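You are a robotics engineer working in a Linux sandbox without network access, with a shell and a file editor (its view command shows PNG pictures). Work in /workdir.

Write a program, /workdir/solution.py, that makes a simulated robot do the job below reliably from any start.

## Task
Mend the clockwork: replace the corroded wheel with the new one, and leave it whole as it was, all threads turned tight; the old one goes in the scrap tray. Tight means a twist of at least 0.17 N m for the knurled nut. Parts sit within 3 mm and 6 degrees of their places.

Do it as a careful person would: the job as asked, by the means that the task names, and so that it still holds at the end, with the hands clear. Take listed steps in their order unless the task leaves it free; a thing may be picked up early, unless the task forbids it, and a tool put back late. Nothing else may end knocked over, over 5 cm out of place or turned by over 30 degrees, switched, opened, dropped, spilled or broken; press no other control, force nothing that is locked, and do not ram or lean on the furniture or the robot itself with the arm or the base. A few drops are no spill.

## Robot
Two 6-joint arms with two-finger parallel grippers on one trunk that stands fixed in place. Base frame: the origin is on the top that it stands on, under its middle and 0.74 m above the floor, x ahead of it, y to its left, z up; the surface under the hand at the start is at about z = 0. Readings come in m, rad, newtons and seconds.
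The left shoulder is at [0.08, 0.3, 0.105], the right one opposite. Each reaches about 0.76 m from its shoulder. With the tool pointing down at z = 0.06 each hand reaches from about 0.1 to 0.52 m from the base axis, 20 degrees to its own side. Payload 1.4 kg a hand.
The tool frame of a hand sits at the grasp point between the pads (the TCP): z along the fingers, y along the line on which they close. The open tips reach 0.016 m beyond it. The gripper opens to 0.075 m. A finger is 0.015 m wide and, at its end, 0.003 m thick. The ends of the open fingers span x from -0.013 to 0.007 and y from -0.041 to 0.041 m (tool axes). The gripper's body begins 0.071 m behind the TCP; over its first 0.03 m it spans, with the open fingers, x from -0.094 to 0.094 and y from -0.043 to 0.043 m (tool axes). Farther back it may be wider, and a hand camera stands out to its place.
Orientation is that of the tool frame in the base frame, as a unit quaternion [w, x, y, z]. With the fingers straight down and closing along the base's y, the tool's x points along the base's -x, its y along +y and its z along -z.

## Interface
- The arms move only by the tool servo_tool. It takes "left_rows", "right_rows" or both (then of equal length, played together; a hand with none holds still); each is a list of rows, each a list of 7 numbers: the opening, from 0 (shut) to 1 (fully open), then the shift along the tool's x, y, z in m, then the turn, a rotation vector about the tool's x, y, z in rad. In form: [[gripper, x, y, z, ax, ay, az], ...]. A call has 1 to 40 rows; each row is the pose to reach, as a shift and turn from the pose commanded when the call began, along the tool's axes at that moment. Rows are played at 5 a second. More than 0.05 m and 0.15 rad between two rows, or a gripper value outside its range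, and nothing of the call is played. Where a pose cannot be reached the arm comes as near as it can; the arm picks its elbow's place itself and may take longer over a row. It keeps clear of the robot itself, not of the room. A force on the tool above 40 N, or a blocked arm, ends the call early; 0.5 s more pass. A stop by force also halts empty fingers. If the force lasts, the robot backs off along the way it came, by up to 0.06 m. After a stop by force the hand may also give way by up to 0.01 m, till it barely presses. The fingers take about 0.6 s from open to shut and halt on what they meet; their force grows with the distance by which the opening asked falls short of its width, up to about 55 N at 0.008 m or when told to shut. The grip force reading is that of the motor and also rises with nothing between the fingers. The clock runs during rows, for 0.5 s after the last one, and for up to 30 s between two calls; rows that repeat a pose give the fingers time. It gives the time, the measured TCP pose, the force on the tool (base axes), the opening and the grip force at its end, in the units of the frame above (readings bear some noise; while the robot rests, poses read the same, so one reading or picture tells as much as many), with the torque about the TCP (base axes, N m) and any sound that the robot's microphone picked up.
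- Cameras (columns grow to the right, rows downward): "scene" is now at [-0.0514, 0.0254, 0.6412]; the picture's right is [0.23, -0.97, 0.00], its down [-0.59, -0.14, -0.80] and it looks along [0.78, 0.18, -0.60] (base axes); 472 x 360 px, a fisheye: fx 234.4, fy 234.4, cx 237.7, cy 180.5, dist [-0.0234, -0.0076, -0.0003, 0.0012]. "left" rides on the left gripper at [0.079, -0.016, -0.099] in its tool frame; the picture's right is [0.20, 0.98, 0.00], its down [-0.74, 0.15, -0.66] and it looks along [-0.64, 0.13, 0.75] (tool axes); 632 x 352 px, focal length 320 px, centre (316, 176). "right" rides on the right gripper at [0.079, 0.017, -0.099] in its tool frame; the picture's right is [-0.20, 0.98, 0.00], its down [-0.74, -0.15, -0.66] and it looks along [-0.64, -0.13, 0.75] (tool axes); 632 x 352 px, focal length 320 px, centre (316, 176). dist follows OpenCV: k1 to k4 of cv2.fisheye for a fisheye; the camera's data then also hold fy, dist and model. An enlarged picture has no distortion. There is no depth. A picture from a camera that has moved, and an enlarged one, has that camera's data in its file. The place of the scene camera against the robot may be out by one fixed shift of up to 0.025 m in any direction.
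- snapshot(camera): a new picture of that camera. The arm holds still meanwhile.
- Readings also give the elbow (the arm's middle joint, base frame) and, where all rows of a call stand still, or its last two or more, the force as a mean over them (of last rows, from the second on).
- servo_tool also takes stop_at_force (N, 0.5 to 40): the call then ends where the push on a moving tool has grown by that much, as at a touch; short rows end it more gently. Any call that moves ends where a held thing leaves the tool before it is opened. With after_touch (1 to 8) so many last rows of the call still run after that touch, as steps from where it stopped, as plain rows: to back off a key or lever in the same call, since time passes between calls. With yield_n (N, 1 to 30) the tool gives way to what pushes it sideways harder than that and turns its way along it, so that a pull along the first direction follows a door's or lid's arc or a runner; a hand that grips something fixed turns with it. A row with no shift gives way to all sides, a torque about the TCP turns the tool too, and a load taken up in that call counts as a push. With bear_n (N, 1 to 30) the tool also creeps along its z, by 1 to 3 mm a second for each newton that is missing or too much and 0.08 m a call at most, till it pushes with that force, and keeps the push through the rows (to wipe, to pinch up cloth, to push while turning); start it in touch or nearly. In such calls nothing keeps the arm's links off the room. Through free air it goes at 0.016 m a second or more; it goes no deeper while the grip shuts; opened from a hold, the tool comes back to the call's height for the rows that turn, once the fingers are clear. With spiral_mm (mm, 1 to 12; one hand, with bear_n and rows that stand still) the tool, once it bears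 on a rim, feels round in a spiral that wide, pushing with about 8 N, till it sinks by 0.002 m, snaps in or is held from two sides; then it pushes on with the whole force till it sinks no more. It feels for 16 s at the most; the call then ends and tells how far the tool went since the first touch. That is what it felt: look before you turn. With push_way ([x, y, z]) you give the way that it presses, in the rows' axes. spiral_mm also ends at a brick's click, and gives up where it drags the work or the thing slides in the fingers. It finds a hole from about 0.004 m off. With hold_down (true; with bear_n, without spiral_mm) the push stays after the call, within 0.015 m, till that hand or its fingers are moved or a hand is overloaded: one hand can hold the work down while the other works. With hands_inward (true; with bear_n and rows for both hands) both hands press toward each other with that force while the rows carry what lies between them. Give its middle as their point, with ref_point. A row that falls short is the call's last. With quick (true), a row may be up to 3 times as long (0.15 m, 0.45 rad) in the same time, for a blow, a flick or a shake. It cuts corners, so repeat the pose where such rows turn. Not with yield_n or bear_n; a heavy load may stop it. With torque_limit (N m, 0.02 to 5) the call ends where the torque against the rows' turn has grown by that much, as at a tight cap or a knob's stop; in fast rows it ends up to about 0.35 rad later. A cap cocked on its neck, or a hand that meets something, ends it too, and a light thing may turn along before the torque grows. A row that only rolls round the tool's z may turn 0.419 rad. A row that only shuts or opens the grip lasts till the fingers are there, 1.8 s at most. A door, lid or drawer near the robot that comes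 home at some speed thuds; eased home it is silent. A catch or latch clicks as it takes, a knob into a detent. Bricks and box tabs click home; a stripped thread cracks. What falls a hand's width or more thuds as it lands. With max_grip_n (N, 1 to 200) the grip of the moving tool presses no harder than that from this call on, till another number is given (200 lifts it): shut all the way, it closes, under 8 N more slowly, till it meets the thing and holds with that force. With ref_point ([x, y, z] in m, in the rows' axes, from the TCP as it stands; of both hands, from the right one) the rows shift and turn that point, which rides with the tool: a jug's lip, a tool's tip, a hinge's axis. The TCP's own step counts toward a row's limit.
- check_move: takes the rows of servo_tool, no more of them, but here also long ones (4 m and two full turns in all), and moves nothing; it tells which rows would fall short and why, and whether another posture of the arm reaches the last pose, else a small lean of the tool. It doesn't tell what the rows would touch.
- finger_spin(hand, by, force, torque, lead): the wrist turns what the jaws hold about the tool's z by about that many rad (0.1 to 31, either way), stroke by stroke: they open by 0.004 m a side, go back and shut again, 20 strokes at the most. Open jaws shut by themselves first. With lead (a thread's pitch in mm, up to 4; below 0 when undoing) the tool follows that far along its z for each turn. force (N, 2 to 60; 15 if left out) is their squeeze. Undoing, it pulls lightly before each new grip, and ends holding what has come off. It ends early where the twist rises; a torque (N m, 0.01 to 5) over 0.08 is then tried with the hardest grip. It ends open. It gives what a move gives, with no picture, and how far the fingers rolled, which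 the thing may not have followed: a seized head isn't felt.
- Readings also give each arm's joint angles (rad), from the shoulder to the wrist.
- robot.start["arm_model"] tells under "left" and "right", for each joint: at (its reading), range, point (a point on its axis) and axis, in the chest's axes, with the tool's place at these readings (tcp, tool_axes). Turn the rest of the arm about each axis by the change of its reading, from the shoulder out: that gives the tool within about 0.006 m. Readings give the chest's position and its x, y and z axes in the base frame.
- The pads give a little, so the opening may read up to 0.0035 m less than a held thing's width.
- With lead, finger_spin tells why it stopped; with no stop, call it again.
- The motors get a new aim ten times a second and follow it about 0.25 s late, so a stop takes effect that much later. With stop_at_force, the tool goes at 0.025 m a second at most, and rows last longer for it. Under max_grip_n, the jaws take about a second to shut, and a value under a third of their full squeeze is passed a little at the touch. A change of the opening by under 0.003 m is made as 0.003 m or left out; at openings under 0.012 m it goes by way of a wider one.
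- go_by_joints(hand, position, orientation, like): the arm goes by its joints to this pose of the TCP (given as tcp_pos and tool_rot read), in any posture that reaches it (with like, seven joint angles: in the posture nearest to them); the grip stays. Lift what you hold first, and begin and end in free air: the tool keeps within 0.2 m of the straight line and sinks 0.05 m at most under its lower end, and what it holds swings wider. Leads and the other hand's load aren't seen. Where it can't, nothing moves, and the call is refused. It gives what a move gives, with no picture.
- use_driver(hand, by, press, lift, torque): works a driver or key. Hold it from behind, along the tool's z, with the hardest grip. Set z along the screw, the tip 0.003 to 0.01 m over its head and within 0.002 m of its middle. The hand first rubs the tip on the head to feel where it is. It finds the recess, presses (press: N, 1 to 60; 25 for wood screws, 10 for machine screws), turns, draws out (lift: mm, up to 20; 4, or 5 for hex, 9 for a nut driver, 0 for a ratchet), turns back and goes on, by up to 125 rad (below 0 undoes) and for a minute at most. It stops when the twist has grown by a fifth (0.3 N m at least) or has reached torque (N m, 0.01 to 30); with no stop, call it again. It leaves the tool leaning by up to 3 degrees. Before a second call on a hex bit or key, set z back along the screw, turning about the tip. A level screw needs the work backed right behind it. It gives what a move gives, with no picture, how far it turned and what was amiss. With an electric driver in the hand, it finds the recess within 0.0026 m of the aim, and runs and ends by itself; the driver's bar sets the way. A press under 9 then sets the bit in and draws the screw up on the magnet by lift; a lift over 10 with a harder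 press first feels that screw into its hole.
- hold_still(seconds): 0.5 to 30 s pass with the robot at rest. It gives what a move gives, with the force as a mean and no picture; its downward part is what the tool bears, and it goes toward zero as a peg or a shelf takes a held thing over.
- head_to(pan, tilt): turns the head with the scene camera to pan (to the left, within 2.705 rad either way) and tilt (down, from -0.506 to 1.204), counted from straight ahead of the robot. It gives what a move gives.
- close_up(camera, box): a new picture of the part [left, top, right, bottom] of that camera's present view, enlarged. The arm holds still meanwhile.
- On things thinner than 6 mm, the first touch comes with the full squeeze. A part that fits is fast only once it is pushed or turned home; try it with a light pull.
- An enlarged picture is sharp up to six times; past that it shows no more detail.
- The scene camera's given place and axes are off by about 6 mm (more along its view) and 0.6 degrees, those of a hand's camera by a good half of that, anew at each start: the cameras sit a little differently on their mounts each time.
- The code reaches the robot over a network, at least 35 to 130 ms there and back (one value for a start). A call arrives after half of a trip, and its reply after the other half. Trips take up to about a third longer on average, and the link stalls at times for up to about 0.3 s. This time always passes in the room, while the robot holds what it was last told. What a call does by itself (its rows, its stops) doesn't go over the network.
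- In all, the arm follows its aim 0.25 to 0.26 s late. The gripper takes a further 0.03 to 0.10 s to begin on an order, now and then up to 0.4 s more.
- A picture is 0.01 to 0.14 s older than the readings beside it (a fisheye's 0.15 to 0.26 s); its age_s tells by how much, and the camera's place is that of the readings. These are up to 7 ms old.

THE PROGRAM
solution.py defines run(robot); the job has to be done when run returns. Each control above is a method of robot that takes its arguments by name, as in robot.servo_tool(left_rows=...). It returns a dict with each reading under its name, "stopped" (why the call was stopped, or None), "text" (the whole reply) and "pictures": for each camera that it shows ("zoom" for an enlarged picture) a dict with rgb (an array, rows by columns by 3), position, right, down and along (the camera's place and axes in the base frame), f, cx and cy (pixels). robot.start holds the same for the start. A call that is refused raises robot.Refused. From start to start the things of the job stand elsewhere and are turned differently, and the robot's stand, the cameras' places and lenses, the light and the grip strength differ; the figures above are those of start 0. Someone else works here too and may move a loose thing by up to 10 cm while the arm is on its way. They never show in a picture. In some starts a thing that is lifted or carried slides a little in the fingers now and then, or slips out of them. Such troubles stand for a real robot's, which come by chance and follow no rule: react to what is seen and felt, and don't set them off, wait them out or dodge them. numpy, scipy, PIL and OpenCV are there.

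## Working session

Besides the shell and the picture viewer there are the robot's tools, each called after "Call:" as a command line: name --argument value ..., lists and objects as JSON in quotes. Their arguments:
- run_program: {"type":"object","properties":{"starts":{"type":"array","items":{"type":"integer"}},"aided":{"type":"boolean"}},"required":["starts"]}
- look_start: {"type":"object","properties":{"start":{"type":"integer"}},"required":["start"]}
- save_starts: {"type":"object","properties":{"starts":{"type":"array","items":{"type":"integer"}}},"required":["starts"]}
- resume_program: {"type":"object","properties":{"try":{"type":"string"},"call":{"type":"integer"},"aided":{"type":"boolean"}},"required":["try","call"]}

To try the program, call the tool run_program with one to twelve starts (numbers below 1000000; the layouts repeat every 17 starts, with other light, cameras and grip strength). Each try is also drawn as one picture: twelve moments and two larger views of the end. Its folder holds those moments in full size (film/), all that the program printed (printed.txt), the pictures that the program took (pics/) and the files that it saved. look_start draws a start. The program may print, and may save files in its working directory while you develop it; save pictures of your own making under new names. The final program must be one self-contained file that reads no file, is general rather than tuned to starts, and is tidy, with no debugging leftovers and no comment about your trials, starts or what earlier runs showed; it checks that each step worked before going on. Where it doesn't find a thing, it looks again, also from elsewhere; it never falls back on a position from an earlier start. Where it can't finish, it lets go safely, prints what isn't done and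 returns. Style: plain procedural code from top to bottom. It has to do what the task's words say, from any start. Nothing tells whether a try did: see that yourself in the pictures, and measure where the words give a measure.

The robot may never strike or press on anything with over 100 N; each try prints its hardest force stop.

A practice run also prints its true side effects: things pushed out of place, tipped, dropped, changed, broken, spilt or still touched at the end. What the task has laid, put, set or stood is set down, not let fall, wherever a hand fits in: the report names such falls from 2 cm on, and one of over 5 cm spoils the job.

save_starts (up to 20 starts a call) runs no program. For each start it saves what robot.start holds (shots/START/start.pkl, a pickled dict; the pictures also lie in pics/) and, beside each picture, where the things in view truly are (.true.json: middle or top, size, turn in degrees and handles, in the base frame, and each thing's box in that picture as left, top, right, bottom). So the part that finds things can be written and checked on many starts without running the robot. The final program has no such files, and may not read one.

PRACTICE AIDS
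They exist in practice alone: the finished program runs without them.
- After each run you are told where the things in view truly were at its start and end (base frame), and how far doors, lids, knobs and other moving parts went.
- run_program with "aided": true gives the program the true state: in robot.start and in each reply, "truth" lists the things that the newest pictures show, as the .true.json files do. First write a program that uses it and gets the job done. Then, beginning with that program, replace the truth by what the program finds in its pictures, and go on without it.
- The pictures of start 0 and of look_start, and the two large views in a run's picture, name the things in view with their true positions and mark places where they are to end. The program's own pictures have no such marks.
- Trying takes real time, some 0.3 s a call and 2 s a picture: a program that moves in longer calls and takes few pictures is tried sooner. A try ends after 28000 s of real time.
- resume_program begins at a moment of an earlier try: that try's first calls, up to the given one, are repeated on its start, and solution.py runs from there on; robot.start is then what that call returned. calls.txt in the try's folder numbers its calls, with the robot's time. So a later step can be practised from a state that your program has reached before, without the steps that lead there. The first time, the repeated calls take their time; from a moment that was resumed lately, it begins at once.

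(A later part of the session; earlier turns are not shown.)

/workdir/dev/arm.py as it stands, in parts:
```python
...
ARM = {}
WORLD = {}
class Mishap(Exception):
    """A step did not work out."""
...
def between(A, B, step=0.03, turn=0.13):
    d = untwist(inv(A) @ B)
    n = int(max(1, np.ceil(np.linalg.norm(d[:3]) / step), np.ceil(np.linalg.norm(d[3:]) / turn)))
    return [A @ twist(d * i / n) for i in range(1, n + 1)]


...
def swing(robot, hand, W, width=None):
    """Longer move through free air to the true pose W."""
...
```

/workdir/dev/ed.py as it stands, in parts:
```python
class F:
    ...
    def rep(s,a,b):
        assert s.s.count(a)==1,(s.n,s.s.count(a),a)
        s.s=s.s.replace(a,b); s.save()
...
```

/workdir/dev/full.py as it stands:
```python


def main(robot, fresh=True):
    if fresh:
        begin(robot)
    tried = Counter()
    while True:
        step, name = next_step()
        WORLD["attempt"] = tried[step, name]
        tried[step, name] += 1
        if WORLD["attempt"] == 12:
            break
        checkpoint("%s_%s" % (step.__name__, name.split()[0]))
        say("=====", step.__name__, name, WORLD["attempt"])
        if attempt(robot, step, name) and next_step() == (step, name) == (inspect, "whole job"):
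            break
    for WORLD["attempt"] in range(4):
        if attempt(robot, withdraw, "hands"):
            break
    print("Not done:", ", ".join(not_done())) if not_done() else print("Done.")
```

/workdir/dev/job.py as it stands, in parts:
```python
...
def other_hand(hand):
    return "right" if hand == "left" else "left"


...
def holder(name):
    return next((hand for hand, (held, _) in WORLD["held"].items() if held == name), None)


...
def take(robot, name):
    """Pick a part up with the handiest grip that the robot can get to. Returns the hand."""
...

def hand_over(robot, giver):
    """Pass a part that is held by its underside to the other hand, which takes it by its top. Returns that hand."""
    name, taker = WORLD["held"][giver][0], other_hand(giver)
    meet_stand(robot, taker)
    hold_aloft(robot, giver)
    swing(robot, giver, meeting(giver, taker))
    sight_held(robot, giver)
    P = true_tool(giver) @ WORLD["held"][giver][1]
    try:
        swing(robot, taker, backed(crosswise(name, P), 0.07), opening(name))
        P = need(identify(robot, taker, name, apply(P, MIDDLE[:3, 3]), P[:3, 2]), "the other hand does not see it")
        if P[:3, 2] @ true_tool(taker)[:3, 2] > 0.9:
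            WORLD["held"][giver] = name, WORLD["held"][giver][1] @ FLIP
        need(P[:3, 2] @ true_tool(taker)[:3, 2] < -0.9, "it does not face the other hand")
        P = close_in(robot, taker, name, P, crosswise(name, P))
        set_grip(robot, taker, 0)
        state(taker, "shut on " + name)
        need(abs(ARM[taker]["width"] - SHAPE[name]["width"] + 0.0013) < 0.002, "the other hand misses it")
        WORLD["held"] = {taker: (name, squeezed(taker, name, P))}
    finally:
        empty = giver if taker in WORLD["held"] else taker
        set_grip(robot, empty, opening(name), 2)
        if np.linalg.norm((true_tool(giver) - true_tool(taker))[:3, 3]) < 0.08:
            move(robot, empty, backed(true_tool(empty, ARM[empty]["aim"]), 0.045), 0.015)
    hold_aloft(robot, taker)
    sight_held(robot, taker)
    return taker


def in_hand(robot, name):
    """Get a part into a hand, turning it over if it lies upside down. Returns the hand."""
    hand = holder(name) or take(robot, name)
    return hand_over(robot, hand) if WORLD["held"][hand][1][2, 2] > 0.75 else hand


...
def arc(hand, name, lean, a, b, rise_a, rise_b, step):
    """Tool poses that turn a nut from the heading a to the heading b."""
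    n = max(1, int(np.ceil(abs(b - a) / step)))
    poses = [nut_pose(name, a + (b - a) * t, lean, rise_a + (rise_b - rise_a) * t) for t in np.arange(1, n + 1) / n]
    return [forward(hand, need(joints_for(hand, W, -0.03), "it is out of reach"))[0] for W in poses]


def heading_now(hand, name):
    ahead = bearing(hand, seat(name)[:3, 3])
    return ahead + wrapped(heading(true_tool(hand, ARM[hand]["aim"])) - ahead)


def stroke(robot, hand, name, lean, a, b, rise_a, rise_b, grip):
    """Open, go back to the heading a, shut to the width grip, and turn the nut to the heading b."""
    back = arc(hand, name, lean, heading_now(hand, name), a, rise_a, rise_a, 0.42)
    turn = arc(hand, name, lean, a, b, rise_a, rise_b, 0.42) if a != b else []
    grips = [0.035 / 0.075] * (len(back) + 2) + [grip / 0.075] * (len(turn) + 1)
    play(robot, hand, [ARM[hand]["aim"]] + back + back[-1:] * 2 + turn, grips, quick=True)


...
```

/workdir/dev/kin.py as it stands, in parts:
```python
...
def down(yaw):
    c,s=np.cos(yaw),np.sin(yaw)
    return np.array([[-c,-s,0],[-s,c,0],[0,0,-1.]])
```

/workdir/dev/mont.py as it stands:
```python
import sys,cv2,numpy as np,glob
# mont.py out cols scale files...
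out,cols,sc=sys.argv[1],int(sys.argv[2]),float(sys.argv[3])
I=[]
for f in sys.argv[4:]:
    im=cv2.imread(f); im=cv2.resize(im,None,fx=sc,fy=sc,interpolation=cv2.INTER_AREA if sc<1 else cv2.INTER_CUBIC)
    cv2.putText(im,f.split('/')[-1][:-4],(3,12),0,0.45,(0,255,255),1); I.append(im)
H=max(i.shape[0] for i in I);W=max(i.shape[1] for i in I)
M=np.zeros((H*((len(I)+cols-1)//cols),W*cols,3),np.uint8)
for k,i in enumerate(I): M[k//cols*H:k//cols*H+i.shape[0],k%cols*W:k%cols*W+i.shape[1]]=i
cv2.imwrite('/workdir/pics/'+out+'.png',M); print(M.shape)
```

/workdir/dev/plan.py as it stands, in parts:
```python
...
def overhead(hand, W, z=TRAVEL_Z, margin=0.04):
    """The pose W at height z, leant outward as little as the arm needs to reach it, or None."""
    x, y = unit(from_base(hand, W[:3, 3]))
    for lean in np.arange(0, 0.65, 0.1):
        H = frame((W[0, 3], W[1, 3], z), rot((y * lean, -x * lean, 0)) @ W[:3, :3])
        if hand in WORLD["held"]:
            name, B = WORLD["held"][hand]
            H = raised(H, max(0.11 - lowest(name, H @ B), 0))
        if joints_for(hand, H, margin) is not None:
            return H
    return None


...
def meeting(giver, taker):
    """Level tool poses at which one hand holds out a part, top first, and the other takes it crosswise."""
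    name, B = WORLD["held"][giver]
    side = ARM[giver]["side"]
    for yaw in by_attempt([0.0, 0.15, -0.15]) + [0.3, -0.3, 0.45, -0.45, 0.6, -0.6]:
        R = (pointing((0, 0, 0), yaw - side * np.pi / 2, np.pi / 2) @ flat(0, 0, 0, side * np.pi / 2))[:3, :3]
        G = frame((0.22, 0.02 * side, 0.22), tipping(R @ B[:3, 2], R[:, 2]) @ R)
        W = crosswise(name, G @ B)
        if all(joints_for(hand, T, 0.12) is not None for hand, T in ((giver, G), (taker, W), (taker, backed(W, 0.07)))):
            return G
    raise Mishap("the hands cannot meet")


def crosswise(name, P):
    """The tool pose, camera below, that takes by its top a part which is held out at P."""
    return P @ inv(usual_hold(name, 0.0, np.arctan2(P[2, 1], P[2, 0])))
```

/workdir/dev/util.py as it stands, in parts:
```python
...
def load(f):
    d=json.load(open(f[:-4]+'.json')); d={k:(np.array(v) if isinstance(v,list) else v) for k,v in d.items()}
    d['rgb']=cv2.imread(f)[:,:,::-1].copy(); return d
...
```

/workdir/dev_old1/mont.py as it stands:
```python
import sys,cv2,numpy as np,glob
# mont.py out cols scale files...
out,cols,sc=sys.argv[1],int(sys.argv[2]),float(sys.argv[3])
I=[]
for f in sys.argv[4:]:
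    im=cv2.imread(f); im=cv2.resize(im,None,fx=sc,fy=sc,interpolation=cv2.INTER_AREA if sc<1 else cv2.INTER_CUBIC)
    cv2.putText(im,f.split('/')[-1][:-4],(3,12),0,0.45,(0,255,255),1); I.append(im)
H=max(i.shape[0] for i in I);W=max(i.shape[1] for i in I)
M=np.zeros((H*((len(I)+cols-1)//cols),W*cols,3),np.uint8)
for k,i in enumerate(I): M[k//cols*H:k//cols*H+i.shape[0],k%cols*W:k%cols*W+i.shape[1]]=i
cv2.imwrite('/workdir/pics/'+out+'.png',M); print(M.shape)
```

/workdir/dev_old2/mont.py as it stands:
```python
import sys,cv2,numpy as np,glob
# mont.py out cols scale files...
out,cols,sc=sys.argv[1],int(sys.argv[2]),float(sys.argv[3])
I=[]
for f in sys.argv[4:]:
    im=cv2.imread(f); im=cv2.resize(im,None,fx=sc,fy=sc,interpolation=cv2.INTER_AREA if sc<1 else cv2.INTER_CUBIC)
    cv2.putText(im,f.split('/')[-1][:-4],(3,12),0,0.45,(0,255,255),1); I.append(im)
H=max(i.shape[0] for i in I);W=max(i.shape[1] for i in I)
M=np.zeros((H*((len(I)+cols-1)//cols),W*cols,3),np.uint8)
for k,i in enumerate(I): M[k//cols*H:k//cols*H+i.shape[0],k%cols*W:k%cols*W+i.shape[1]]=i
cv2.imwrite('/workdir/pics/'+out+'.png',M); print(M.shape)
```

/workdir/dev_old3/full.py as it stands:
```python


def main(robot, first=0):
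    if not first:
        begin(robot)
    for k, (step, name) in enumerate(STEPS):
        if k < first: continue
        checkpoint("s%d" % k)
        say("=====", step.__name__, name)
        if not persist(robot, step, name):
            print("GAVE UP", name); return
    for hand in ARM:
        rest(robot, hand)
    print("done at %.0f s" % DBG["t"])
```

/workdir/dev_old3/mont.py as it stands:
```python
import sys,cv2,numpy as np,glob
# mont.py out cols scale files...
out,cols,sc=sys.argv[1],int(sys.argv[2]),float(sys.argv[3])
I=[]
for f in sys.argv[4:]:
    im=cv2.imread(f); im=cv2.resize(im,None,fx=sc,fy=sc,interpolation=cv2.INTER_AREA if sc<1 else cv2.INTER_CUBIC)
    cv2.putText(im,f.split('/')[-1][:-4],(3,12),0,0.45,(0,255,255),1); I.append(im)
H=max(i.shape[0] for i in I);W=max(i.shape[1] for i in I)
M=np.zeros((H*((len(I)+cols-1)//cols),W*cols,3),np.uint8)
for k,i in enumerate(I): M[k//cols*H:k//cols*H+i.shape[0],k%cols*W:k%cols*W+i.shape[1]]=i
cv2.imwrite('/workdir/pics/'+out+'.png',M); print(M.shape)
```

```bash
cd /workdir/dev; cat ed.py; cp -r /workdir/dev /workdir/dev_old4 2>/dev/null; python3 - <<'E'
from ed import F
j=F('job.py')
j.rep('''    back = arc(hand, name, lean, heading_now(hand, name), a, rise_a, rise_a, 0.42)
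''','''    back = arc(hand, name, lean, heading_now(hand, name), a, rise_a, rise_a, 0.42)
    back[:1] = between(ARM[hand]["aim"], back[0], 0.1, 0.44)
''')
j.rep('''def hand_over(robot, giver):
    """Pass a part that is held by its underside to the other hand, which takes it by its top. Returns that hand."""''','''def hand_over(robot, giver, G):
    """Hold out at G a part that is held by its underside, for the other hand to take by its top. Returns that hand."""''')
j.rep("swing(robot, giver, meeting(giver, taker))","swing(robot, giver, G)")
j.rep('''    """Get a part into a hand, turning it over if it lies upside down. Returns the hand."""
    hand = holder(name) or take(robot, name)
    return hand_over(robot, hand) if WORLD["held"][hand][1][2, 2] > 0.75 else hand
''','''    """Get a part into a hand, turning it over if it lies upside down and the hands can meet. Returns the hand."""
    hand = holder(name) or take(robot, name)
    G = meeting(hand, other_hand(hand)) if WORLD["held"][hand][1][2, 2] > 0.75 and WORLD["attempt"] % 4 < 3 else None
    return hand if G is None else hand_over(robot, hand, G)
''')
p=F('plan.py')
p.rep('''    """Level tool poses at which one hand holds out a part, top first, and the other takes it crosswise."""''','''    """A level tool pose at which one hand holds out a part, top first, so that the other can take it, or None."""''')
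p.rep('''    raise Mishap("the hands cannot meet")
''','''    return None
''')
E
./mk full.py; grep -n "the arm fell short" -B8 ../runs/025_start53/trace.txt | cut -c1-260 | head -40
```

```text
class F:
    def __init__(s,n): s.n='/workdir/dev/'+n; s.s=open(s.n).read()
    def rep(s,a,b):
        assert s.s.count(a)==1,(s.n,s.s.count(a),a)
        s.s=s.s.replace(a,b); s.save()
    def cut(s,a,b,new):
        i=s.s.index(a); j=s.s.index(b,i+1) if b else len(s.s); s.s=s.s[:i]+new+s.s[j:]; s.save()
    def save(s): open(s.n,'w').write(s.s)
156-[212 280s] check_move left hand would fall short: row 11, 12, 13 (row 11: joint 4 at its end (1 is at the shoulder); short by 0.06 m and 4.66 rad; no clear posture reaches the last pose from here; it does with the tool turned by [-0.157, -0.209, 0.035] rad
157-[213 280s] check_move left hand would fall short: row 10, 11, 12, 13 (row 10: joint 4 at its end (1 is at the shoulder); short by 0.067 m and 5.184 rad; another posture of the arm reaches the last pose)
158-[214 280s] check_move every row is in reach
159-[214 280s] take new wheel left [ 0.0041  0.      0.0298 -2.9288 -0.7848  0.4426] aside 0.07
160-[216 287s] v049 new wheel  s 0.81 n 173 d [-5.4 -5.8  2.6] [ 0.5 -0.2  0.3]
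161-[218 289s] v050 new wheel  s 0.78 n 244 d [-1.  -0.4  0.4] [-0.1  0.3  0.2]
162-[220 290s] v051 new wheel  s 0.76 n 233 d [-0.2  0.1 -0.5] [-0.  -0.   0.1]
163-[221 291s] servo_tool left hand out of reach, approached as far as the arm can: row 3 (row 3: the arm would meet the robot's body; short by 0.006 m and 0.0 rad)
164:[222 292s] MISHAP new wheel the arm fell short
165-[222 292s] ===== put_back new wheel 1
166-[223 294s] servo_tool left hand out of reach, approached as far as the arm can: row 4 (row 4: the arm would meet the other arm; short by 0.01 m and 0.0 rad)
167:[224 295s] MISHAP new wheel the arm fell short
```

Call:
run_program --starts '[70,71,72,73,74,75,76,77,78]'

```text
start 70: the program ran to its end; ended at 706 s after 627 calls; force stops 0; side effects: none; picture: runs/026_start70/film.png
truly, at the start (base frame, m): movement stand middle [0.387, 0.112, 0.048], turned -46.0 degrees; spring barrel middle [0.368, 0.149, 0.043], turned -46.0 degrees; third wheel middle [0.407, 0.099, 0.059], turned -46.0 degrees; escape wheel middle [0.417, 0.067, 0.066], turned -46.0 degrees; new wheel middle [0.081, -0.16, 0.013], turned -22.0 degrees; dial bridge middle [0.387, 0.112, 0.09], turned -46.0 degrees; knurled nut middle [0.326, 0.176, 0.091], turned -46.0 degrees; knurled nut middle [0.447, 0.048, 0.091], turned -46.0 degrees; corroded wheel middle [0.372, 0.11, 0.052], turned -46.0 degrees; movement scrap top [0.445, 0.43, 0.004], turned -90.0 degrees; lens board middle [0.35, -0.36, 0.037], turned 0.0 degrees; card carrier middle [0.44, -0.36, 0.029], turned 0.0 degrees; scrap tray middle [0.445, 0.43, 0.011], turned -90.0 degrees; eye hood middle [0.249, -0.36, 0.031], turned 0.0 degrees; leaflet middle [0.658, 0.199, 0.133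], turned -93.0 degrees; peg board middle [0.209, -0.105, 0.012], turned -78.0 degrees
truly, at the end (base frame, m): movement stand middle [0.387, 0.112, 0.048], turned -47.0 degrees; spring barrel middle [0.368, 0.15, 0.043], turned -47.0 degrees; third wheel middle [0.408, 0.1, 0.059], turned -7.0 degrees; escape wheel middle [0.417, 0.067, 0.066], turned -155.0 degrees; new wheel middle [0.372, 0.111, 0.052], turned 37.0 degrees; dial bridge middle [0.387, 0.112, 0.09], turned -46.0 degrees; knurled nut middle [0.326, 0.176, 0.091], turned -42.0 degrees; knurled nut middle [0.447, 0.048, 0.091], turned 170.0 degrees; corroded wheel middle [0.448, 0.435, 0.017], turned 4.0 degrees; movement scrap top [0.445, 0.43, 0.004], turned -90.0 degrees; dividing fin middle [0.24, -0.5, 0.03], turned -90.0 degrees; eye hood middle [0.249, -0.36, 0.031], turned 0.0 degrees; lens board middle [0.35, -0.36, 0.037], turned 0.0 degrees; scrap tray middle [0.445, 0.43, 0.011], turned -90.0 degrees; card carrier middle [0.44, -0.36, 0.029], turned 0.0 degrees; dinner candle middle [0.45, 0.6, 0.038], turned -90.0 degrees
new wheel: it is not where it was
Done.

start 71: the program ran to its end; ended at 699 s after 578 calls; force stops 0; side effects: none; picture: runs/026_start71/film.png
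truly, at the start (base frame, m): movement stand middle [0.265, -0.02, 0.048], turned -122.0 degrees; spring barrel middle [0.297, 0.007, 0.043], turned -122.0 degrees; third wheel middle [0.258, -0.043, 0.059], turned -122.0 degrees; escape wheel middle [0.229, -0.06, 0.066], turned -122.0 degrees; new wheel middle [0.346, -0.207, 0.013], turned 60.0 degrees; dial bridge middle [0.265, -0.02, 0.09], turned -122.0 degrees; knurled nut middle [0.312, 0.054, 0.091], turned -122.0 degrees; knurled nut middle [0.218, -0.094, 0.091], turned -122.0 degrees; corroded wheel middle [0.26, -0.006, 0.052], turned -122.0 degrees; movement scrap top [0.395, 0.23, 0.004], turned -90.0 degrees; scrap tray middle [0.395, 0.23, 0.011], turned -90.0 degrees; dinner candle middle [0.4, 0.4, 0.038], turned -90.0 degrees; peg board middle [0.28, -0.325, 0.012], turned -90.0 degrees; dinner candle middle [0.4, 0.46, 0.038], turned -90.0 degrees; short candle cup middle [0.29, 0.415, 0.018], turned -90.0 degrees; candle holder block middle [0.4, 0.46, 0.011], turned -90.0 degrees
truly, at the end (base frame, m): movement stand middle [0.265, -0.02, 0.048], turned -123.0 degrees; spring barrel middle [0.297, 0.007, 0.043], turned -123.0 degrees; third wheel middle [0.258, -0.043, 0.059], turned -158.0 degrees; escape wheel middle [0.229, -0.06, 0.066], turned -126.0 degrees; new wheel middle [0.26, -0.006, 0.052], turned 116.0 degrees; dial bridge middle [0.266, -0.021, 0.09], turned -123.0 degrees; knurled nut middle [0.313, 0.054, 0.091], turned 90.0 degrees; knurled nut middle [0.218, -0.094, 0.091], turned 93.0 degrees; corroded wheel middle [0.399, 0.233, 0.017], turned -72.0 degrees; movement scrap top [0.395, 0.23, 0.004], turned -90.0 degrees; eye hood middle [0.199, -0.56, 0.031],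 turned 0.0 degrees; drip pan middle [0.19, 0.493, 0.005], turned -90.0 degrees; drip pan middle [0.19, 0.411, 0.005], turned -90.0 degrees; short candle cup middle [0.29, 0.49, 0.018], turned -90.0 degrees; short candle cup middle [0.29, 0.415, 0.018], turned -90.0 degrees; tall candle cup middle [0.29, 0.565, 0.023], turned -90.0 degrees
Done.

start 72: the program ran to its end; ended at 634 s after 510 calls; force stops 0; side effects: none; picture: runs/026_start72/film.png
truly, at the start (base frame, m): movement stand middle [0.328, 0.098, 0.048], turned -90.0 degrees; spring barrel middle [0.34, 0.138, 0.043], turned -90.0 degrees; third wheel middle [0.334, 0.075, 0.059], turned -90.0 degrees; escape wheel middle [0.319, 0.045, 0.066], turned -90.0 degrees; new wheel middle [0.11, -0.069, 0.013], turned -179.0 degrees; dial bridge middle [0.328, 0.098, 0.09], turned -90.0 degrees; knurled nut middle [0.328, 0.186, 0.091], turned -90.0 degrees; knurled nut middle [0.328, 0.01, 0.091], turned -90.0 degrees; corroded wheel middle [0.316, 0.107, 0.052], turned -90.0 degrees; movement scrap top [0.395, 0.43, 0.004], turned -90.0 degrees; card carrier middle [0.39, -0.36, 0.029], turned 0.0 degrees; lens board middle [0.3, -0.36, 0.037], turned 0.0 degrees; scrap tray middle [0.395, 0.43, 0.011], turned -90.0 degrees; eye hood middle [0.199, -0.36, 0.031], turned 0.0 degrees; peg board middle [0.28, -0.125, 0.012], turned -90.0 degrees; leaflet middle [0.591, 0.09, 0.133], turned -93.0 degrees
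truly, at the end (base frame, m): movement stand middle [0.328, 0.098, 0.048], turned -90.0 degrees; spring barrel middle [0.341, 0.138, 0.043], turned -90.0 degrees; third wheel middle [0.334, 0.074, 0.059], turned -70.0 degrees; escape wheel middle [0.319, 0.045, 0.066], turned 9.0 degrees; new wheel middle [0.317, 0.107, 0.052], turned -142.0 degrees; dial bridge middle [0.328, 0.098, 0.09], turned -91.0 degrees; knurled nut middle [0.329, 0.186, 0.091], turned 105.0 degrees; knurled nut middle [0.328, 0.01, 0.091], turned 168.0 degrees; corroded wheel middle [0.397, 0.438, 0.017], turned -38.0 degrees; movement scrap top [0.395, 0.43, 0.004], turned -90.0 degrees; dividing fin middle [0.19, -0.5, 0.03], turned -90.0 degrees; eye hood middle [0.199, -0.36, 0.031], turned 0.0 degrees; lens board middle [0.3, -0.36, 0.037], turned 0.0 degrees; scrap tray middle [0.395, 0.43, 0.011], turned -90.0 degrees; card carrier middle [0.39, -0.36, 0.029], turned 0.0 degrees; dinner candle middle [0.4, 0.6, 0.038], turned -90.0 degrees
Done.

start 73: the program ran to its end; ended at 607 s after 499 calls; force stops 0; side effects: none; picture: runs/026_start73/film.png
truly, at the start (base frame, m): movement stand middle [0.275, 0.239, 0.048], turned -112.0 degrees; spring barrel middle [0.301, 0.271, 0.043], turned -112.0 degrees; third wheel middle [0.272, 0.214, 0.059], turned -112.0 degrees; escape wheel middle [0.247, 0.193, 0.066], turned -112.0 degrees; new wheel middle [0.168, 0.002, 0.013], turned -52.0 degrees; dial bridge middle [0.275, 0.239, 0.09], turned -112.0 degrees; knurled nut middle [0.308, 0.32, 0.091], turned -112.0 degrees; knurled nut middle [0.242, 0.157, 0.091], turned -112.0 degrees; corroded wheel middle [0.267, 0.251, 0.052], turned -112.0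 degrees; movement scrap top [0.445, 0.53, 0.004], turned -90.0 degrees; lens board middle [0.35, -0.26, 0.037], turned 0.0 degrees; card carrier middle [0.44, -0.26, 0.029], turned 0.0 degrees; eye hood middle [0.249, -0.26, 0.031], turned 0.0 degrees; dividing fin middle [0.24, -0.4, 0.03], turned -90.0 degrees; scrap tray middle [0.445, 0.53, 0.011], turned -90.0 degrees; leaflet middle [0.643, 0.158, 0.133], turned -88.0 degrees
truly, at the end (base frame, m): movement stand middle [0.275, 0.238, 0.048], turned -112.0 degrees; spring barrel middle [0.301, 0.271, 0.043], turned -112.0 degrees; third wheel middle [0.272, 0.214, 0.059], turned -110.0 degrees; escape wheel middle [0.247, 0.193, 0.066], turned -101.0 degrees; new wheel middle [0.267, 0.252, 0.052], turned 3.0 degrees; dial bridge middle [0.275, 0.239, 0.09], turned -112.0 degrees; knurled nut middle [0.308, 0.32, 0.091], turned 87.0 degrees; knurled nut middle [0.242, 0.157, 0.091], turned 89.0 degrees; corroded wheel middle [0.446, 0.54, 0.017], turned -4.0 degrees; movement scrap top [0.445, 0.53, 0.004], turned -90.0 degrees; dividing fin middle [0.24, -0.4, 0.03], turned -90.0 degrees; eye hood middle [0.249, -0.26, 0.031], turned 0.0 degrees; lens board middle [0.35, -0.26, 0.037], turned 0.0 degrees; scrap tray middle [0.445, 0.53, 0.011], turned -90.0 degrees; slide rail middle [0.48, -0.545, 0.011], turned -90.0 degrees; card carrier middle [0.44, -0.26, 0.029], turned 0.0 degrees
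Done.

start 74: the program ran to its end; ended at 685 s after 534 calls; force stops 0; side effects: none; picture: runs/026_start74/film.png
truly, at the start (base frame, m): movement stand middle [0.3, -0.017, 0.048], turned -82.0 degrees; spring barrel middle [0.307, 0.025, 0.043], turned -82.0 degrees; third wheel middle [0.31, -0.039, 0.059], turned -82.0 degrees; escape wheel middle [0.298, -0.071, 0.066], turned -82.0 degrees; new wheel middle [0.176, -0.239, 0.014], turned 113.0 degrees; dial bridge middle [0.3, -0.017, 0.09], turned -82.0 degrees; knurled nut middle [0.288, 0.071, 0.091], turned -82.0 degrees; knurled nut middle [0.312, -0.104, 0.091], turned -82.0 degrees; corroded wheel middle [0.287, -0.009, 0.052], turned -82.0 degrees; movement scrap top [0.445, 0.28, 0.004], turned -90.0 degrees; scrap tray middle [0.445, 0.28, 0.011], turned -90.0 degrees; peg board middle [0.291, -0.27, 0.012], turned -116.0 degrees; dinner candle middle [0.45, 0.45, 0.038], turned -90.0 degrees; short candle cup middle [0.34, 0.465, 0.018], turned -90.0 degrees; dinner candle middle [0.45, 0.51, 0.038], turned -90.0 degrees; lens board middle [0.35, -0.51, 0.037], turned 0.0 degrees
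truly, at the end (base frame, m): movement stand middle [0.301, -0.017, 0.048], turned -82.0 degrees; spring barrel middle [0.307, 0.025, 0.043], turned -82.0 degrees; third wheel middle [0.31, -0.039, 0.059], turned -89.0 degrees; escape wheel middle [0.299, -0.07, 0.066], turned -68.0 degrees; new wheel middle [0.287, -0.009, 0.052], turned 172.0 degrees; dial bridge middle [0.3, -0.016, 0.09], turned -82.0 degrees; knurled nut middle [0.288, 0.071, 0.091], turned 117.0 degrees; knurled nut middle [0.313, -0.104, 0.091], turned 129.0 degrees; corroded wheel middle [0.446, 0.281, 0.017], turned -34.0 degrees; movement scrap top [0.445, 0.28, 0.004], turned -90.0 degrees; eye hood middle [0.249, -0.51, 0.031], turned 0.0 degrees; drip pan middle [0.24, 0.461, 0.005], turned -90.0 degrees; drip pan middle [0.24, 0.543, 0.005], turned -90.0 degrees; dividing fin middle [0.24, -0.65, 0.03], turned -90.0 degrees; lens board middle [0.349, -0.51, 0.037], turned -2.0 degrees; short candle cup middle [0.34, 0.465, 0.018], turned -90.0 degrees
Done.

start 75: the program ran to its end; ended at 691 s after 551 calls; force stops 0; side effects: none; picture: runs/026_start75/film.png
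truly, at the start (base frame, m): movement stand middle [0.23, 0.073, 0.048], turned -108.0 degrees; spring barrel middle [0.253, 0.108, 0.043], turned -108.0 degrees; third wheel middle [0.229, 0.049, 0.059], turned -108.0 degrees; escape wheel middle [0.205, 0.025, 0.066], turned -108.0 degrees; new wheel middle [0.283, -0.309, 0.025], turned -169.0 degrees; dial bridge middle [0.23, 0.073, 0.09], turned -108.0 degrees; knurled nut middle [0.256, 0.157, 0.091], turned -108.0 degrees; knurled nut middle [0.203, -0.011, 0.091], turned -108.0 degrees; corroded wheel middle [0.221, 0.085, 0.052], turned -108.0 degrees; movement scrap top [0.445, 0.28, 0.004], turned -90.0 degrees; scrap tray middle [0.445, 0.28, 0.011], turned -90.0 degrees; peg board middle [0.277, -0.276, 0.012], turned -120.0 degrees; dinner candle middle [0.45, 0.45, 0.038], turned -90.0 degrees; short candle cup middle [0.34, 0.465, 0.018], turned -90.0 degrees; dinner candle middle [0.45, 0.51, 0.038], turned -90.0 degrees; lens board middle [0.35, -0.51, 0.037], turned 0.0 degrees
truly, at the end (base frame, m): movement stand middle [0.23, 0.073, 0.048], turned -108.0 degrees; spring barrel middle [0.253, 0.108, 0.043], turned -108.0 degrees; third wheel middle [0.229, 0.049, 0.059], turned -101.0 degrees; escape wheel middle [0.205, 0.025, 0.066], turned -114.0 degrees; new wheel middle [0.221, 0.085, 0.052], turned -166.0 degrees; dial bridge middle [0.23, 0.073, 0.09], turned -108.0 degrees; knurled nut middle [0.256, 0.157, 0.091], turned 105.0 degrees; knurled nut middle [0.203, -0.011, 0.091], turned 120.0 degrees; corroded wheel middle [0.451, 0.284, 0.017], turned -63.0 degrees; movement scrap top [0.445, 0.28, 0.004], turned -90.0 degrees; eye hood middle [0.249, -0.51, 0.031], turned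 0.0 degrees; drip pan middle [0.24, 0.461, 0.005], turned -90.0 degrees; drip pan middle [0.24, 0.543, 0.005], turned -90.0 degrees; dividing fin middle [0.24, -0.65, 0.03], turned -90.0 degrees; lens board middle [0.35, -0.51, 0.037], turned 0.0 degrees; short candle cup middle [0.34, 0.465, 0.018], turned -90.0 degrees
Done.

start 76: the program ran to its end; ended at 691 s after 627 calls; force stops 0; side effects: none; picture: runs/026_start76/film.png
truly, at the start (base frame, m): movement stand middle [0.251, -0.053, 0.048], turned -8.0 degrees; spring barrel middle [0.212, -0.036, 0.043], turned -8.0 degrees; escape wheel middle [0.302, -0.069, 0.066], turned -8.0 degrees; new wheel middle [0.302, -0.279, 0.013], turned 131.0 degrees; dial bridge middle [0.251, -0.053, 0.09], turned -8.0 degrees; knurled nut middle [0.163, -0.041, 0.091], turned -8.0 degrees; knurled nut middle [0.338, -0.065, 0.091], turned -8.0 degrees; corroded wheel middle [0.24, -0.064, 0.052], turned -8.0 degrees; movement scrap top [0.445, 0.18, 0.004], turned -90.0 degrees; dinner candle middle [0.45, 0.35, 0.038], turned -90.0 degrees; short candle cup middle [0.34, 0.365, 0.018], turned -90.0 degrees; dinner candle middle [0.45, 0.41, 0.038], turned -90.0 degrees; candle holder block middle [0.45, 0.41, 0.011], turned -90.0 degrees; scrap tray middle [0.445, 0.18, 0.011], turned -90.0 degrees; peg board middle [0.33, -0.375, 0.012], turned -90.0 degrees; short candle cup middle [0.34, 0.44, 0.018], turned -90.0 degrees
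truly, at the end (base frame, m): movement stand middle [0.251, -0.053, 0.048], turned -8.0 degrees; spring barrel middle [0.213, -0.036, 0.043], turned -8.0 degrees; third wheel middle [0.275, -0.05, 0.059], turned -8.0 degrees; escape wheel middle [0.302, -0.069, 0.066], turned 92.0 degrees; new wheel middle [0.24, -0.064, 0.052], turned 175.0 degrees; dial bridge middle [0.25, -0.053, 0.09], turned -8.0 degrees; knurled nut middle [0.163, -0.041, 0.091], turned -155.0 degrees; knurled nut middle [0.338, -0.065, 0.091], turned -23.0 degrees; corroded wheel middle [0.449, 0.181, 0.017], turned 45.0 degrees; movement scrap top [0.445, 0.18, 0.004], turned -90.0 degrees; drip pan middle [0.24, 0.443, 0.005], turned -90.0 degrees; drip pan middle [0.24, 0.525, 0.005], turned -90.0 degrees; eye hood middle [0.249, -0.61, 0.031], turned 0.0 degrees; drip pan middle [0.24, 0.361, 0.005], turned -90.0 degrees; tall candle cup middle [0.34, 0.515, 0.023], turned -90.0 degrees; short candle cup middle [0.34, 0.44, 0.018], turned -90.0 degrees
Done.

start 77: the program ran to its end; ended at 629 s after 533 calls; force stops 0; side effects: none; picture: runs/026_start77/film.png
truly, at the start (base frame, m): movement stand middle [0.286, 0.308, 0.048], turned -94.0 degrees; spring barrel middle [0.301, 0.347, 0.043], turned -94.0 degrees; third wheel middle [0.291, 0.284, 0.059], turned -94.0 degrees; escape wheel middle [0.274, 0.256, 0.066], turned -94.0 degrees; new wheel middle [0.258, -0.007, 0.014], turned 112.0 degrees; dial bridge middle [0.286, 0.308, 0.09], turned -94.0 degrees; knurled nut middle [0.28, 0.221, 0.091], turned -94.0 degrees; corroded wheel middle [0.275, 0.318, 0.052], turned -94.0 degrees; movement scrap top [0.445, 0.53, 0.004], turned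 -90.0 degrees; lens board middle [0.35, -0.26, 0.037], turned 0.0 degrees; card carrier middle [0.44, -0.26, 0.029], turned 0.0 degrees; eye hood middle [0.249, -0.26, 0.031], turned 0.0 degrees; dividing fin middle [0.24, -0.4, 0.03], turned -90.0 degrees; leaflet middle [0.61, 0.164, 0.133], turned -90.0 degrees; scrap tray middle [0.445, 0.53, 0.011], turned -90.0 degrees; slide rail middle [0.48, -0.545, 0.011], turned -90.0 degrees
truly, at the end (base frame, m): movement stand middle [0.287, 0.308, 0.048], turned -94.0 degrees; spring barrel middle [0.301, 0.347, 0.043], turned -94.0 degrees; third wheel middle [0.292, 0.284, 0.059], turned -96.0 degrees; escape wheel middle [0.274, 0.256, 0.066], turned -81.0 degrees; new wheel middle [0.275, 0.318, 0.052], turned 167.0 degrees; dial bridge middle [0.287, 0.308, 0.09], turned -93.0 degrees; knurled nut middle [0.292, 0.396, 0.091], turned 117.0 degrees; knurled nut middle [0.281, 0.22, 0.091], turned 118.0 degrees; corroded wheel middle [0.445, 0.536, 0.017], turned -36.0 degrees; movement scrap top [0.445, 0.53, 0.004], turned -90.0 degrees; dividing fin middle [0.24, -0.4, 0.03], turned -90.0 degrees; eye hood middle [0.249, -0.26, 0.031], turned 0.0 degrees; lens board middle [0.35, -0.26, 0.037], turned 0.0 degrees; scrap tray middle [0.445, 0.53, 0.011], turned -90.0 degrees; slide rail middle [0.48, -0.545, 0.011], turned -90.0 degrees; dinner candle middle [0.45, 0.7, 0.038], turned -90.0 degrees
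Done.

start 78: the program ran to its end; ended at 681 s after 562 calls; force stops 0; side effects: none; picture: runs/026_start78/film.png
truly, at the start (base frame, m): movement stand middle [0.265, 0.042, 0.048], turned -51.0 degrees; spring barrel middle [0.249, 0.081, 0.043], turned -51.0 degrees; escape wheel middle [0.291, -0.005, 0.066], turned -51.0 degrees; new wheel middle [0.243, -0.364, 0.013], turned 160.0 degrees; dial bridge middle [0.265, 0.042, 0.09], turned -51.0 degrees; knurled nut middle [0.209, 0.11, 0.091], turned -51.0 degrees; knurled nut middle [0.32, -0.026, 0.091], turned -51.0 degrees; corroded wheel middle [0.25, 0.041, 0.052], turned -51.0 degrees; movement scrap top [0.445, 0.28, 0.004], turned -90.0 degrees; scrap tray middle [0.445, 0.28, 0.011], turned -90.0 degrees; peg board middle [0.33, -0.275, 0.012], turned -90.0 degrees; dinner candle middle [0.45, 0.45, 0.038], turned -90.0 degrees; short candle cup middle [0.34, 0.465, 0.018], turned -90.0 degrees; dinner candle middle [0.45, 0.51, 0.038], turned -90.0 degrees; lens board middle [0.35, -0.51, 0.037], turned 0.0 degrees; card carrier middle [0.44, -0.51, 0.029], turned 0.0 degrees
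truly, at the end (base frame, m): movement stand middle [0.265, 0.042, 0.048], turned -51.0 degrees; spring barrel middle [0.249, 0.081, 0.043], turned -51.0 degrees; third wheel middle [0.285, 0.028, 0.059], turned -51.0 degrees; escape wheel middle [0.291, -0.005, 0.066], turned -22.0 degrees; new wheel middle [0.25, 0.041, 0.052], turned -104.0 degrees; dial bridge middle [0.265, 0.042, 0.09], turned -51.0 degrees; knurled nut middle [0.21, 0.11, 0.091], turned 177.0 degrees; knurled nut middle [0.321, -0.026, 0.091], turned -173.0 degrees; corroded wheel middle [0.448, 0.284, 0.017], turned -3.0 degrees; movement scrap top [0.445, 0.28, 0.004], turned -90.0 degrees; eye hood middle [0.249, -0.51, 0.031], turned 0.0 degrees; drip pan middle [0.24, 0.461, 0.005], turned -90.0 degrees; drip pan middle [0.24, 0.543, 0.005], turned -90.0 degrees; dividing fin middle [0.24, -0.65, 0.03], turned -90.0 degrees; short candle cup middle [0.34, 0.465, 0.018], turned -90.0 degrees; short candle cup middle [0.34, 0.54, 0.018], turned -90.0 degrees
Done.
```

```bash
cd /workdir; grep -E "=====|MISHAP|found|take |set down" runs/026_start74/trace.txt | cut -c1-170; python3 - <<'E'
import pickle,numpy as np
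np.set_printoptions(precision=3,suppress=True)
L=pickle.load(open('runs/026_start74/log.pkl','rb'))
last=None
for n,name,k,r,t in L:
    if 'right_tcp_pos' in r and 'right_rows' in k:
        p=np.array(r['right_tcp_pos'])
        if p[1]<-0.33 or (last is not None and last[1]<-0.33): print(n,name,len(k['right_rows']),last,p,r['right_wrist_force'])
    if 'right_tcp_pos' in r: last=np.array(r['right_tcp_pos'])
E
```

```text
[0 0s] ===== search new wheel 0
[16 9s] found new wheel [ 0.1731 -0.2475  0.0031 -0.1545 -0.1932  0.4222] stand [ 0.2952 -0.0237  0.      0.      0.     -1.4292] tray [0.4408 0.2744]
[16 9s] ===== take_off second nut 0
[53 107s] set down second nut [ 0.3369 -0.1943 -0.0005  0.0021  0.0206  2.5442]
[53 107s] ===== take_off first nut 0
[95 204s] set down first nut [ 0.2792  0.1413  0.0004 -0.0061 -0.0068 -2.275 ]
[95 204s] ===== take_off bridge 0
[98 210s] take bridge right [-0.002   0.      0.0225  2.2214 -2.2214 -0.    ] aside -0.72
[119 230s] set down bridge [ 0.1648 -0.0793 -0.0007 -0.0051  0.0055 -1.4415]
[119 230s] ===== take_off escape wheel 0
[121 232s] take escape wheel right [-0.002   0.      0.0295  2.9025 -1.2022 -0.    ] aside 0.17
[141 250s] set down escape wheel [ 0.3957 -0.2143 -0.0002 -0.0096 -0.0034 -2.1047]
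[141 250s] ===== take_off third wheel 0
[143 252s] take third wheel right [-0.002   0.      0.0295  2.9025 -1.2022 -0.    ] aside 0.12
[163 271s] set down third wheel [ 0.2806 -0.4068 -0.0006 -0.0228 -0.0036 -2.8028]
[163 271s] ===== scrap old wheel 0
[166 275s] take old wheel left [-0.002   0.      0.0295  0.8131 -3.0345 -0.    ] aside 0.05
[189 298s] set down old wheel [ 0.4391  0.2744  0.0018  0.0033  0.0126 -0.5921]
[189 298s] ===== put_back new wheel 0
[192 303s] take new wheel right [-0.002   0.      0.0295 -0.8131 -3.0345  0.    ] aside -0.54
[235 332s] ===== put_back third wheel 0
[237 334s] take third wheel right [-0.002   0.      0.0295 -2.9025  1.2022  0.    ] aside 0.00
[280 366s] ===== put_back escape wheel 0
[282 368s] take escape wheel right [-0.002   0.      0.0295 -2.9025  1.2022  0.    ] aside 0.00
[334 403s] ===== put_back bridge 0
[336 405s] take bridge right [-0.002   0.      0.0225 -2.2214  2.2214 -0.    ] aside -1.00
[376 437s] ===== put_back first nut 0
[379 443s] take first nut left [-0.002   0.      0.0195  2.7207 -1.5708 -0.    ] aside 0.45
[455 554s] ===== put_back second nut 0
[458 560s] take second nut right [-0.002  -0.      0.0195  2.7207  1.5708  0.    ] aside 0.09
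[523 675s] ===== inspect whole job 0
4 servo_tool 11 [ 0.398 -0.297  0.142] [ 0.093 -0.488  0.154] [1.3, 0.0, 0.2]
17 servo_tool 16 [ 0.093 -0.488  0.154] [ 0.261 -0.03   0.159] [-2.4, -3.4, -1.9]
55 servo_tool 12 [ 0.341 -0.182  0.138] [ 0.1   -0.489  0.153] [-0.5, -2.9, 2.3]
99 servo_tool 17 [ 0.099 -0.489  0.153] [ 0.294 -0.01   0.141] [-2.5, -2.4, -2.6]
155 servo_tool 10 [ 0.311 -0.034  0.14 ] [ 0.287 -0.399  0.139] [2.3, -2.0, 1.5]
157 servo_tool 3 [ 0.287 -0.399  0.139] [ 0.288 -0.4    0.059] [0.4, -0.4, 1.1]
158 servo_tool 5 [ 0.288 -0.4    0.059] [ 0.289 -0.4    0.028] [3.5, -0.8, 3.8]
159 servo_tool 1 [ 0.289 -0.4    0.028] [ 0.289 -0.4    0.028] [0.3, 0.2, 5.3]
160 servo_tool 1 [ 0.289 -0.4    0.028] [ 0.29  -0.399  0.028] [2.5, -1.3, 3.7]
161 servo_tool 1 [ 0.29  -0.399  0.028] [ 0.291 -0.4    0.028] [0.5, 0.0, 2.0]
162 servo_tool 2 [ 0.291 -0.4    0.028] [ 0.288 -0.399  0.048] [-0.9, -0.1, -1.3]
164 servo_tool 3 [ 0.288 -0.399  0.048] [ 0.287 -0.398  0.138] [-1.2, 1.0, -3.1]
165 servo_tool 6 [ 0.287 -0.398  0.138] [ 0.098 -0.486  0.155] [0.5, -1.8, 1.3]
193 servo_tool 8 [ 0.098 -0.486  0.155] [ 0.172 -0.232  0.139] [1.4, -0.5, 2.4]
238 servo_tool 11 [ 0.285 -0.003  0.142] [ 0.289 -0.399  0.14 ] [4.5, -1.5, 0.6]
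240 servo_tool 4 [ 0.289 -0.399  0.14 ] [ 0.29  -0.4    0.074] [0.4, -1.1, 1.8]
242 servo_tool 2 [ 0.29  -0.4    0.074] [ 0.291 -0.4    0.049] [0.5, 0.0, 2.0]
244 servo_tool 3 [ 0.291 -0.4    0.049] [ 0.29  -0.4    0.029] [-0.5, 0.0, 0.1]
246 servo_tool 1 [ 0.29  -0.4    0.029] [ 0.29  -0.399  0.029] [-0.7, 0.2, 0.0]
247 servo_tool 1 [ 0.29  -0.399  0.029] [ 0.29  -0.399  0.029] [-0.6, -0.6, 2.5]
248 servo_tool 1 [ 0.29  -0.399  0.029] [ 0.29  -0.4    0.029] [-0.9, 1.1, 1.0]
249 servo_tool 4 [ 0.29  -0.4    0.029] [ 0.289 -0.401  0.059] [0.0, -0.1, -1.3]
251 servo_tool 3 [ 0.289 -0.401  0.059] [ 0.288 -0.399  0.138] [-4.3, 1.6, -3.3]
252 servo_tool 10 [ 0.288 -0.399  0.138] [ 0.31  -0.033  0.138] [-4.5, -5.5, -4.3]
378 servo_tool 17 [ 0.297 -0.013  0.142] [ 0.098 -0.485  0.155] [1.1, -1.9, 0.5]
459 servo_tool 12 [ 0.098 -0.483  0.155] [ 0.343 -0.181  0.14 ] [3.1, 1.5, 0.5]
525 servo_tool 14 [ 0.313 -0.1    0.139] [ 0.099 -0.483  0.152] [0.2, 2.3, -2.2]
```

```bash
cd /workdir; ls runs/026_start74/film; ls runs/026_start74/pics | sed -n 1,400p | awk -F_ '$1>=150 && $1<=166' | grep png; grep -E "^\[(15[5-9]|16[0-4]|23[89]|24[0-9]) " runs/026_start74/trace.txt | cut -c1-200
```

```text
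00_0s.png
01_23s.png
02_58s.png
03_81s.png
04_123s.png
05_168s.png
06_237s.png
07_294s.png
08_403s.png
09_501s.png
10_659s.png
11_685s.png
151_right.png
153_right.png
155_right.png
160_zoom.png
163_zoom.png
[156 264s] v043 third wheel  s 0.81 n 153 d [ 0.   0.1 -0.1] [ 0.2 -0.1  0.2]
[158 267s] down right stand-frame [375.8 -69.9  28.1] lag [ 1.6 -0.6  3.3] tilt [ 0.3 -0. ] q6 -0.04 F [ 3.5 -0.8  3.8] M [-0.2  -0.15  0.08] w 0.0128
[159 268s] down right stand-frame [376.2 -69.9  27.8] lag [ 1.8 -1.   6. ] tilt [ 0.4 -0.1] q6 -0.04 F [0.3 0.2 5.3] M [-0.2  -0.3  -0.02] w 0.0128
[163 271s] v044 third wheel  s 0.90 n 208 d [ 0.6 -0.   0.5] [-0.3 -1.1 -0. ]
[163 271s] set down third wheel [ 0.2806 -0.4068 -0.0006 -0.0228 -0.0036 -2.8028]
[163 271s] ===== scrap old wheel 0
[239 338s] v072 third wheel  s 0.89 n 235 d [ 1.   0.7 -0.8] [ 0.  -0.2 -0.2]
[241 340s] v073 third wheel  s 0.89 n 232 d [-0.3  0.  -0.1] [ 0.1  0.1 -0. ]
[243 341s] v074 third wheel  s 0.90 n 218 d [-0.4 -1.  -0. ] [0.  0.1 0.1]
[245 342s] v075 third wheel  s 0.85 n 189 d [-0.  -0.3  0.1] [-0.1  0.1  0.2]
[248 345s] shut on third wheel right stand-frame [376.5 -69.7  28.5] lag [ 1.4 -1.2  1.9] tilt [-0.6 -0.8] q6 -0.03 F [-0.9  1.1  1. ] M [-0.02 -0.01  0.03] w 0.0128
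```

```bash
cd /workdir; python3 - <<'E'
import cv2,numpy as np
a=cv2.imread('runs/026_start74/film.png'); print(a.shape)
E
python3 dev/mont.py m 2 0.8 runs/026_start74/film/07_294s.png runs/026_start74/pics/155_right.png runs/026_start74/film/00_0s.png shots/6/pics/*right.png
```

```text
(1000, 1280, 3)
(640, 1024, 3)
```

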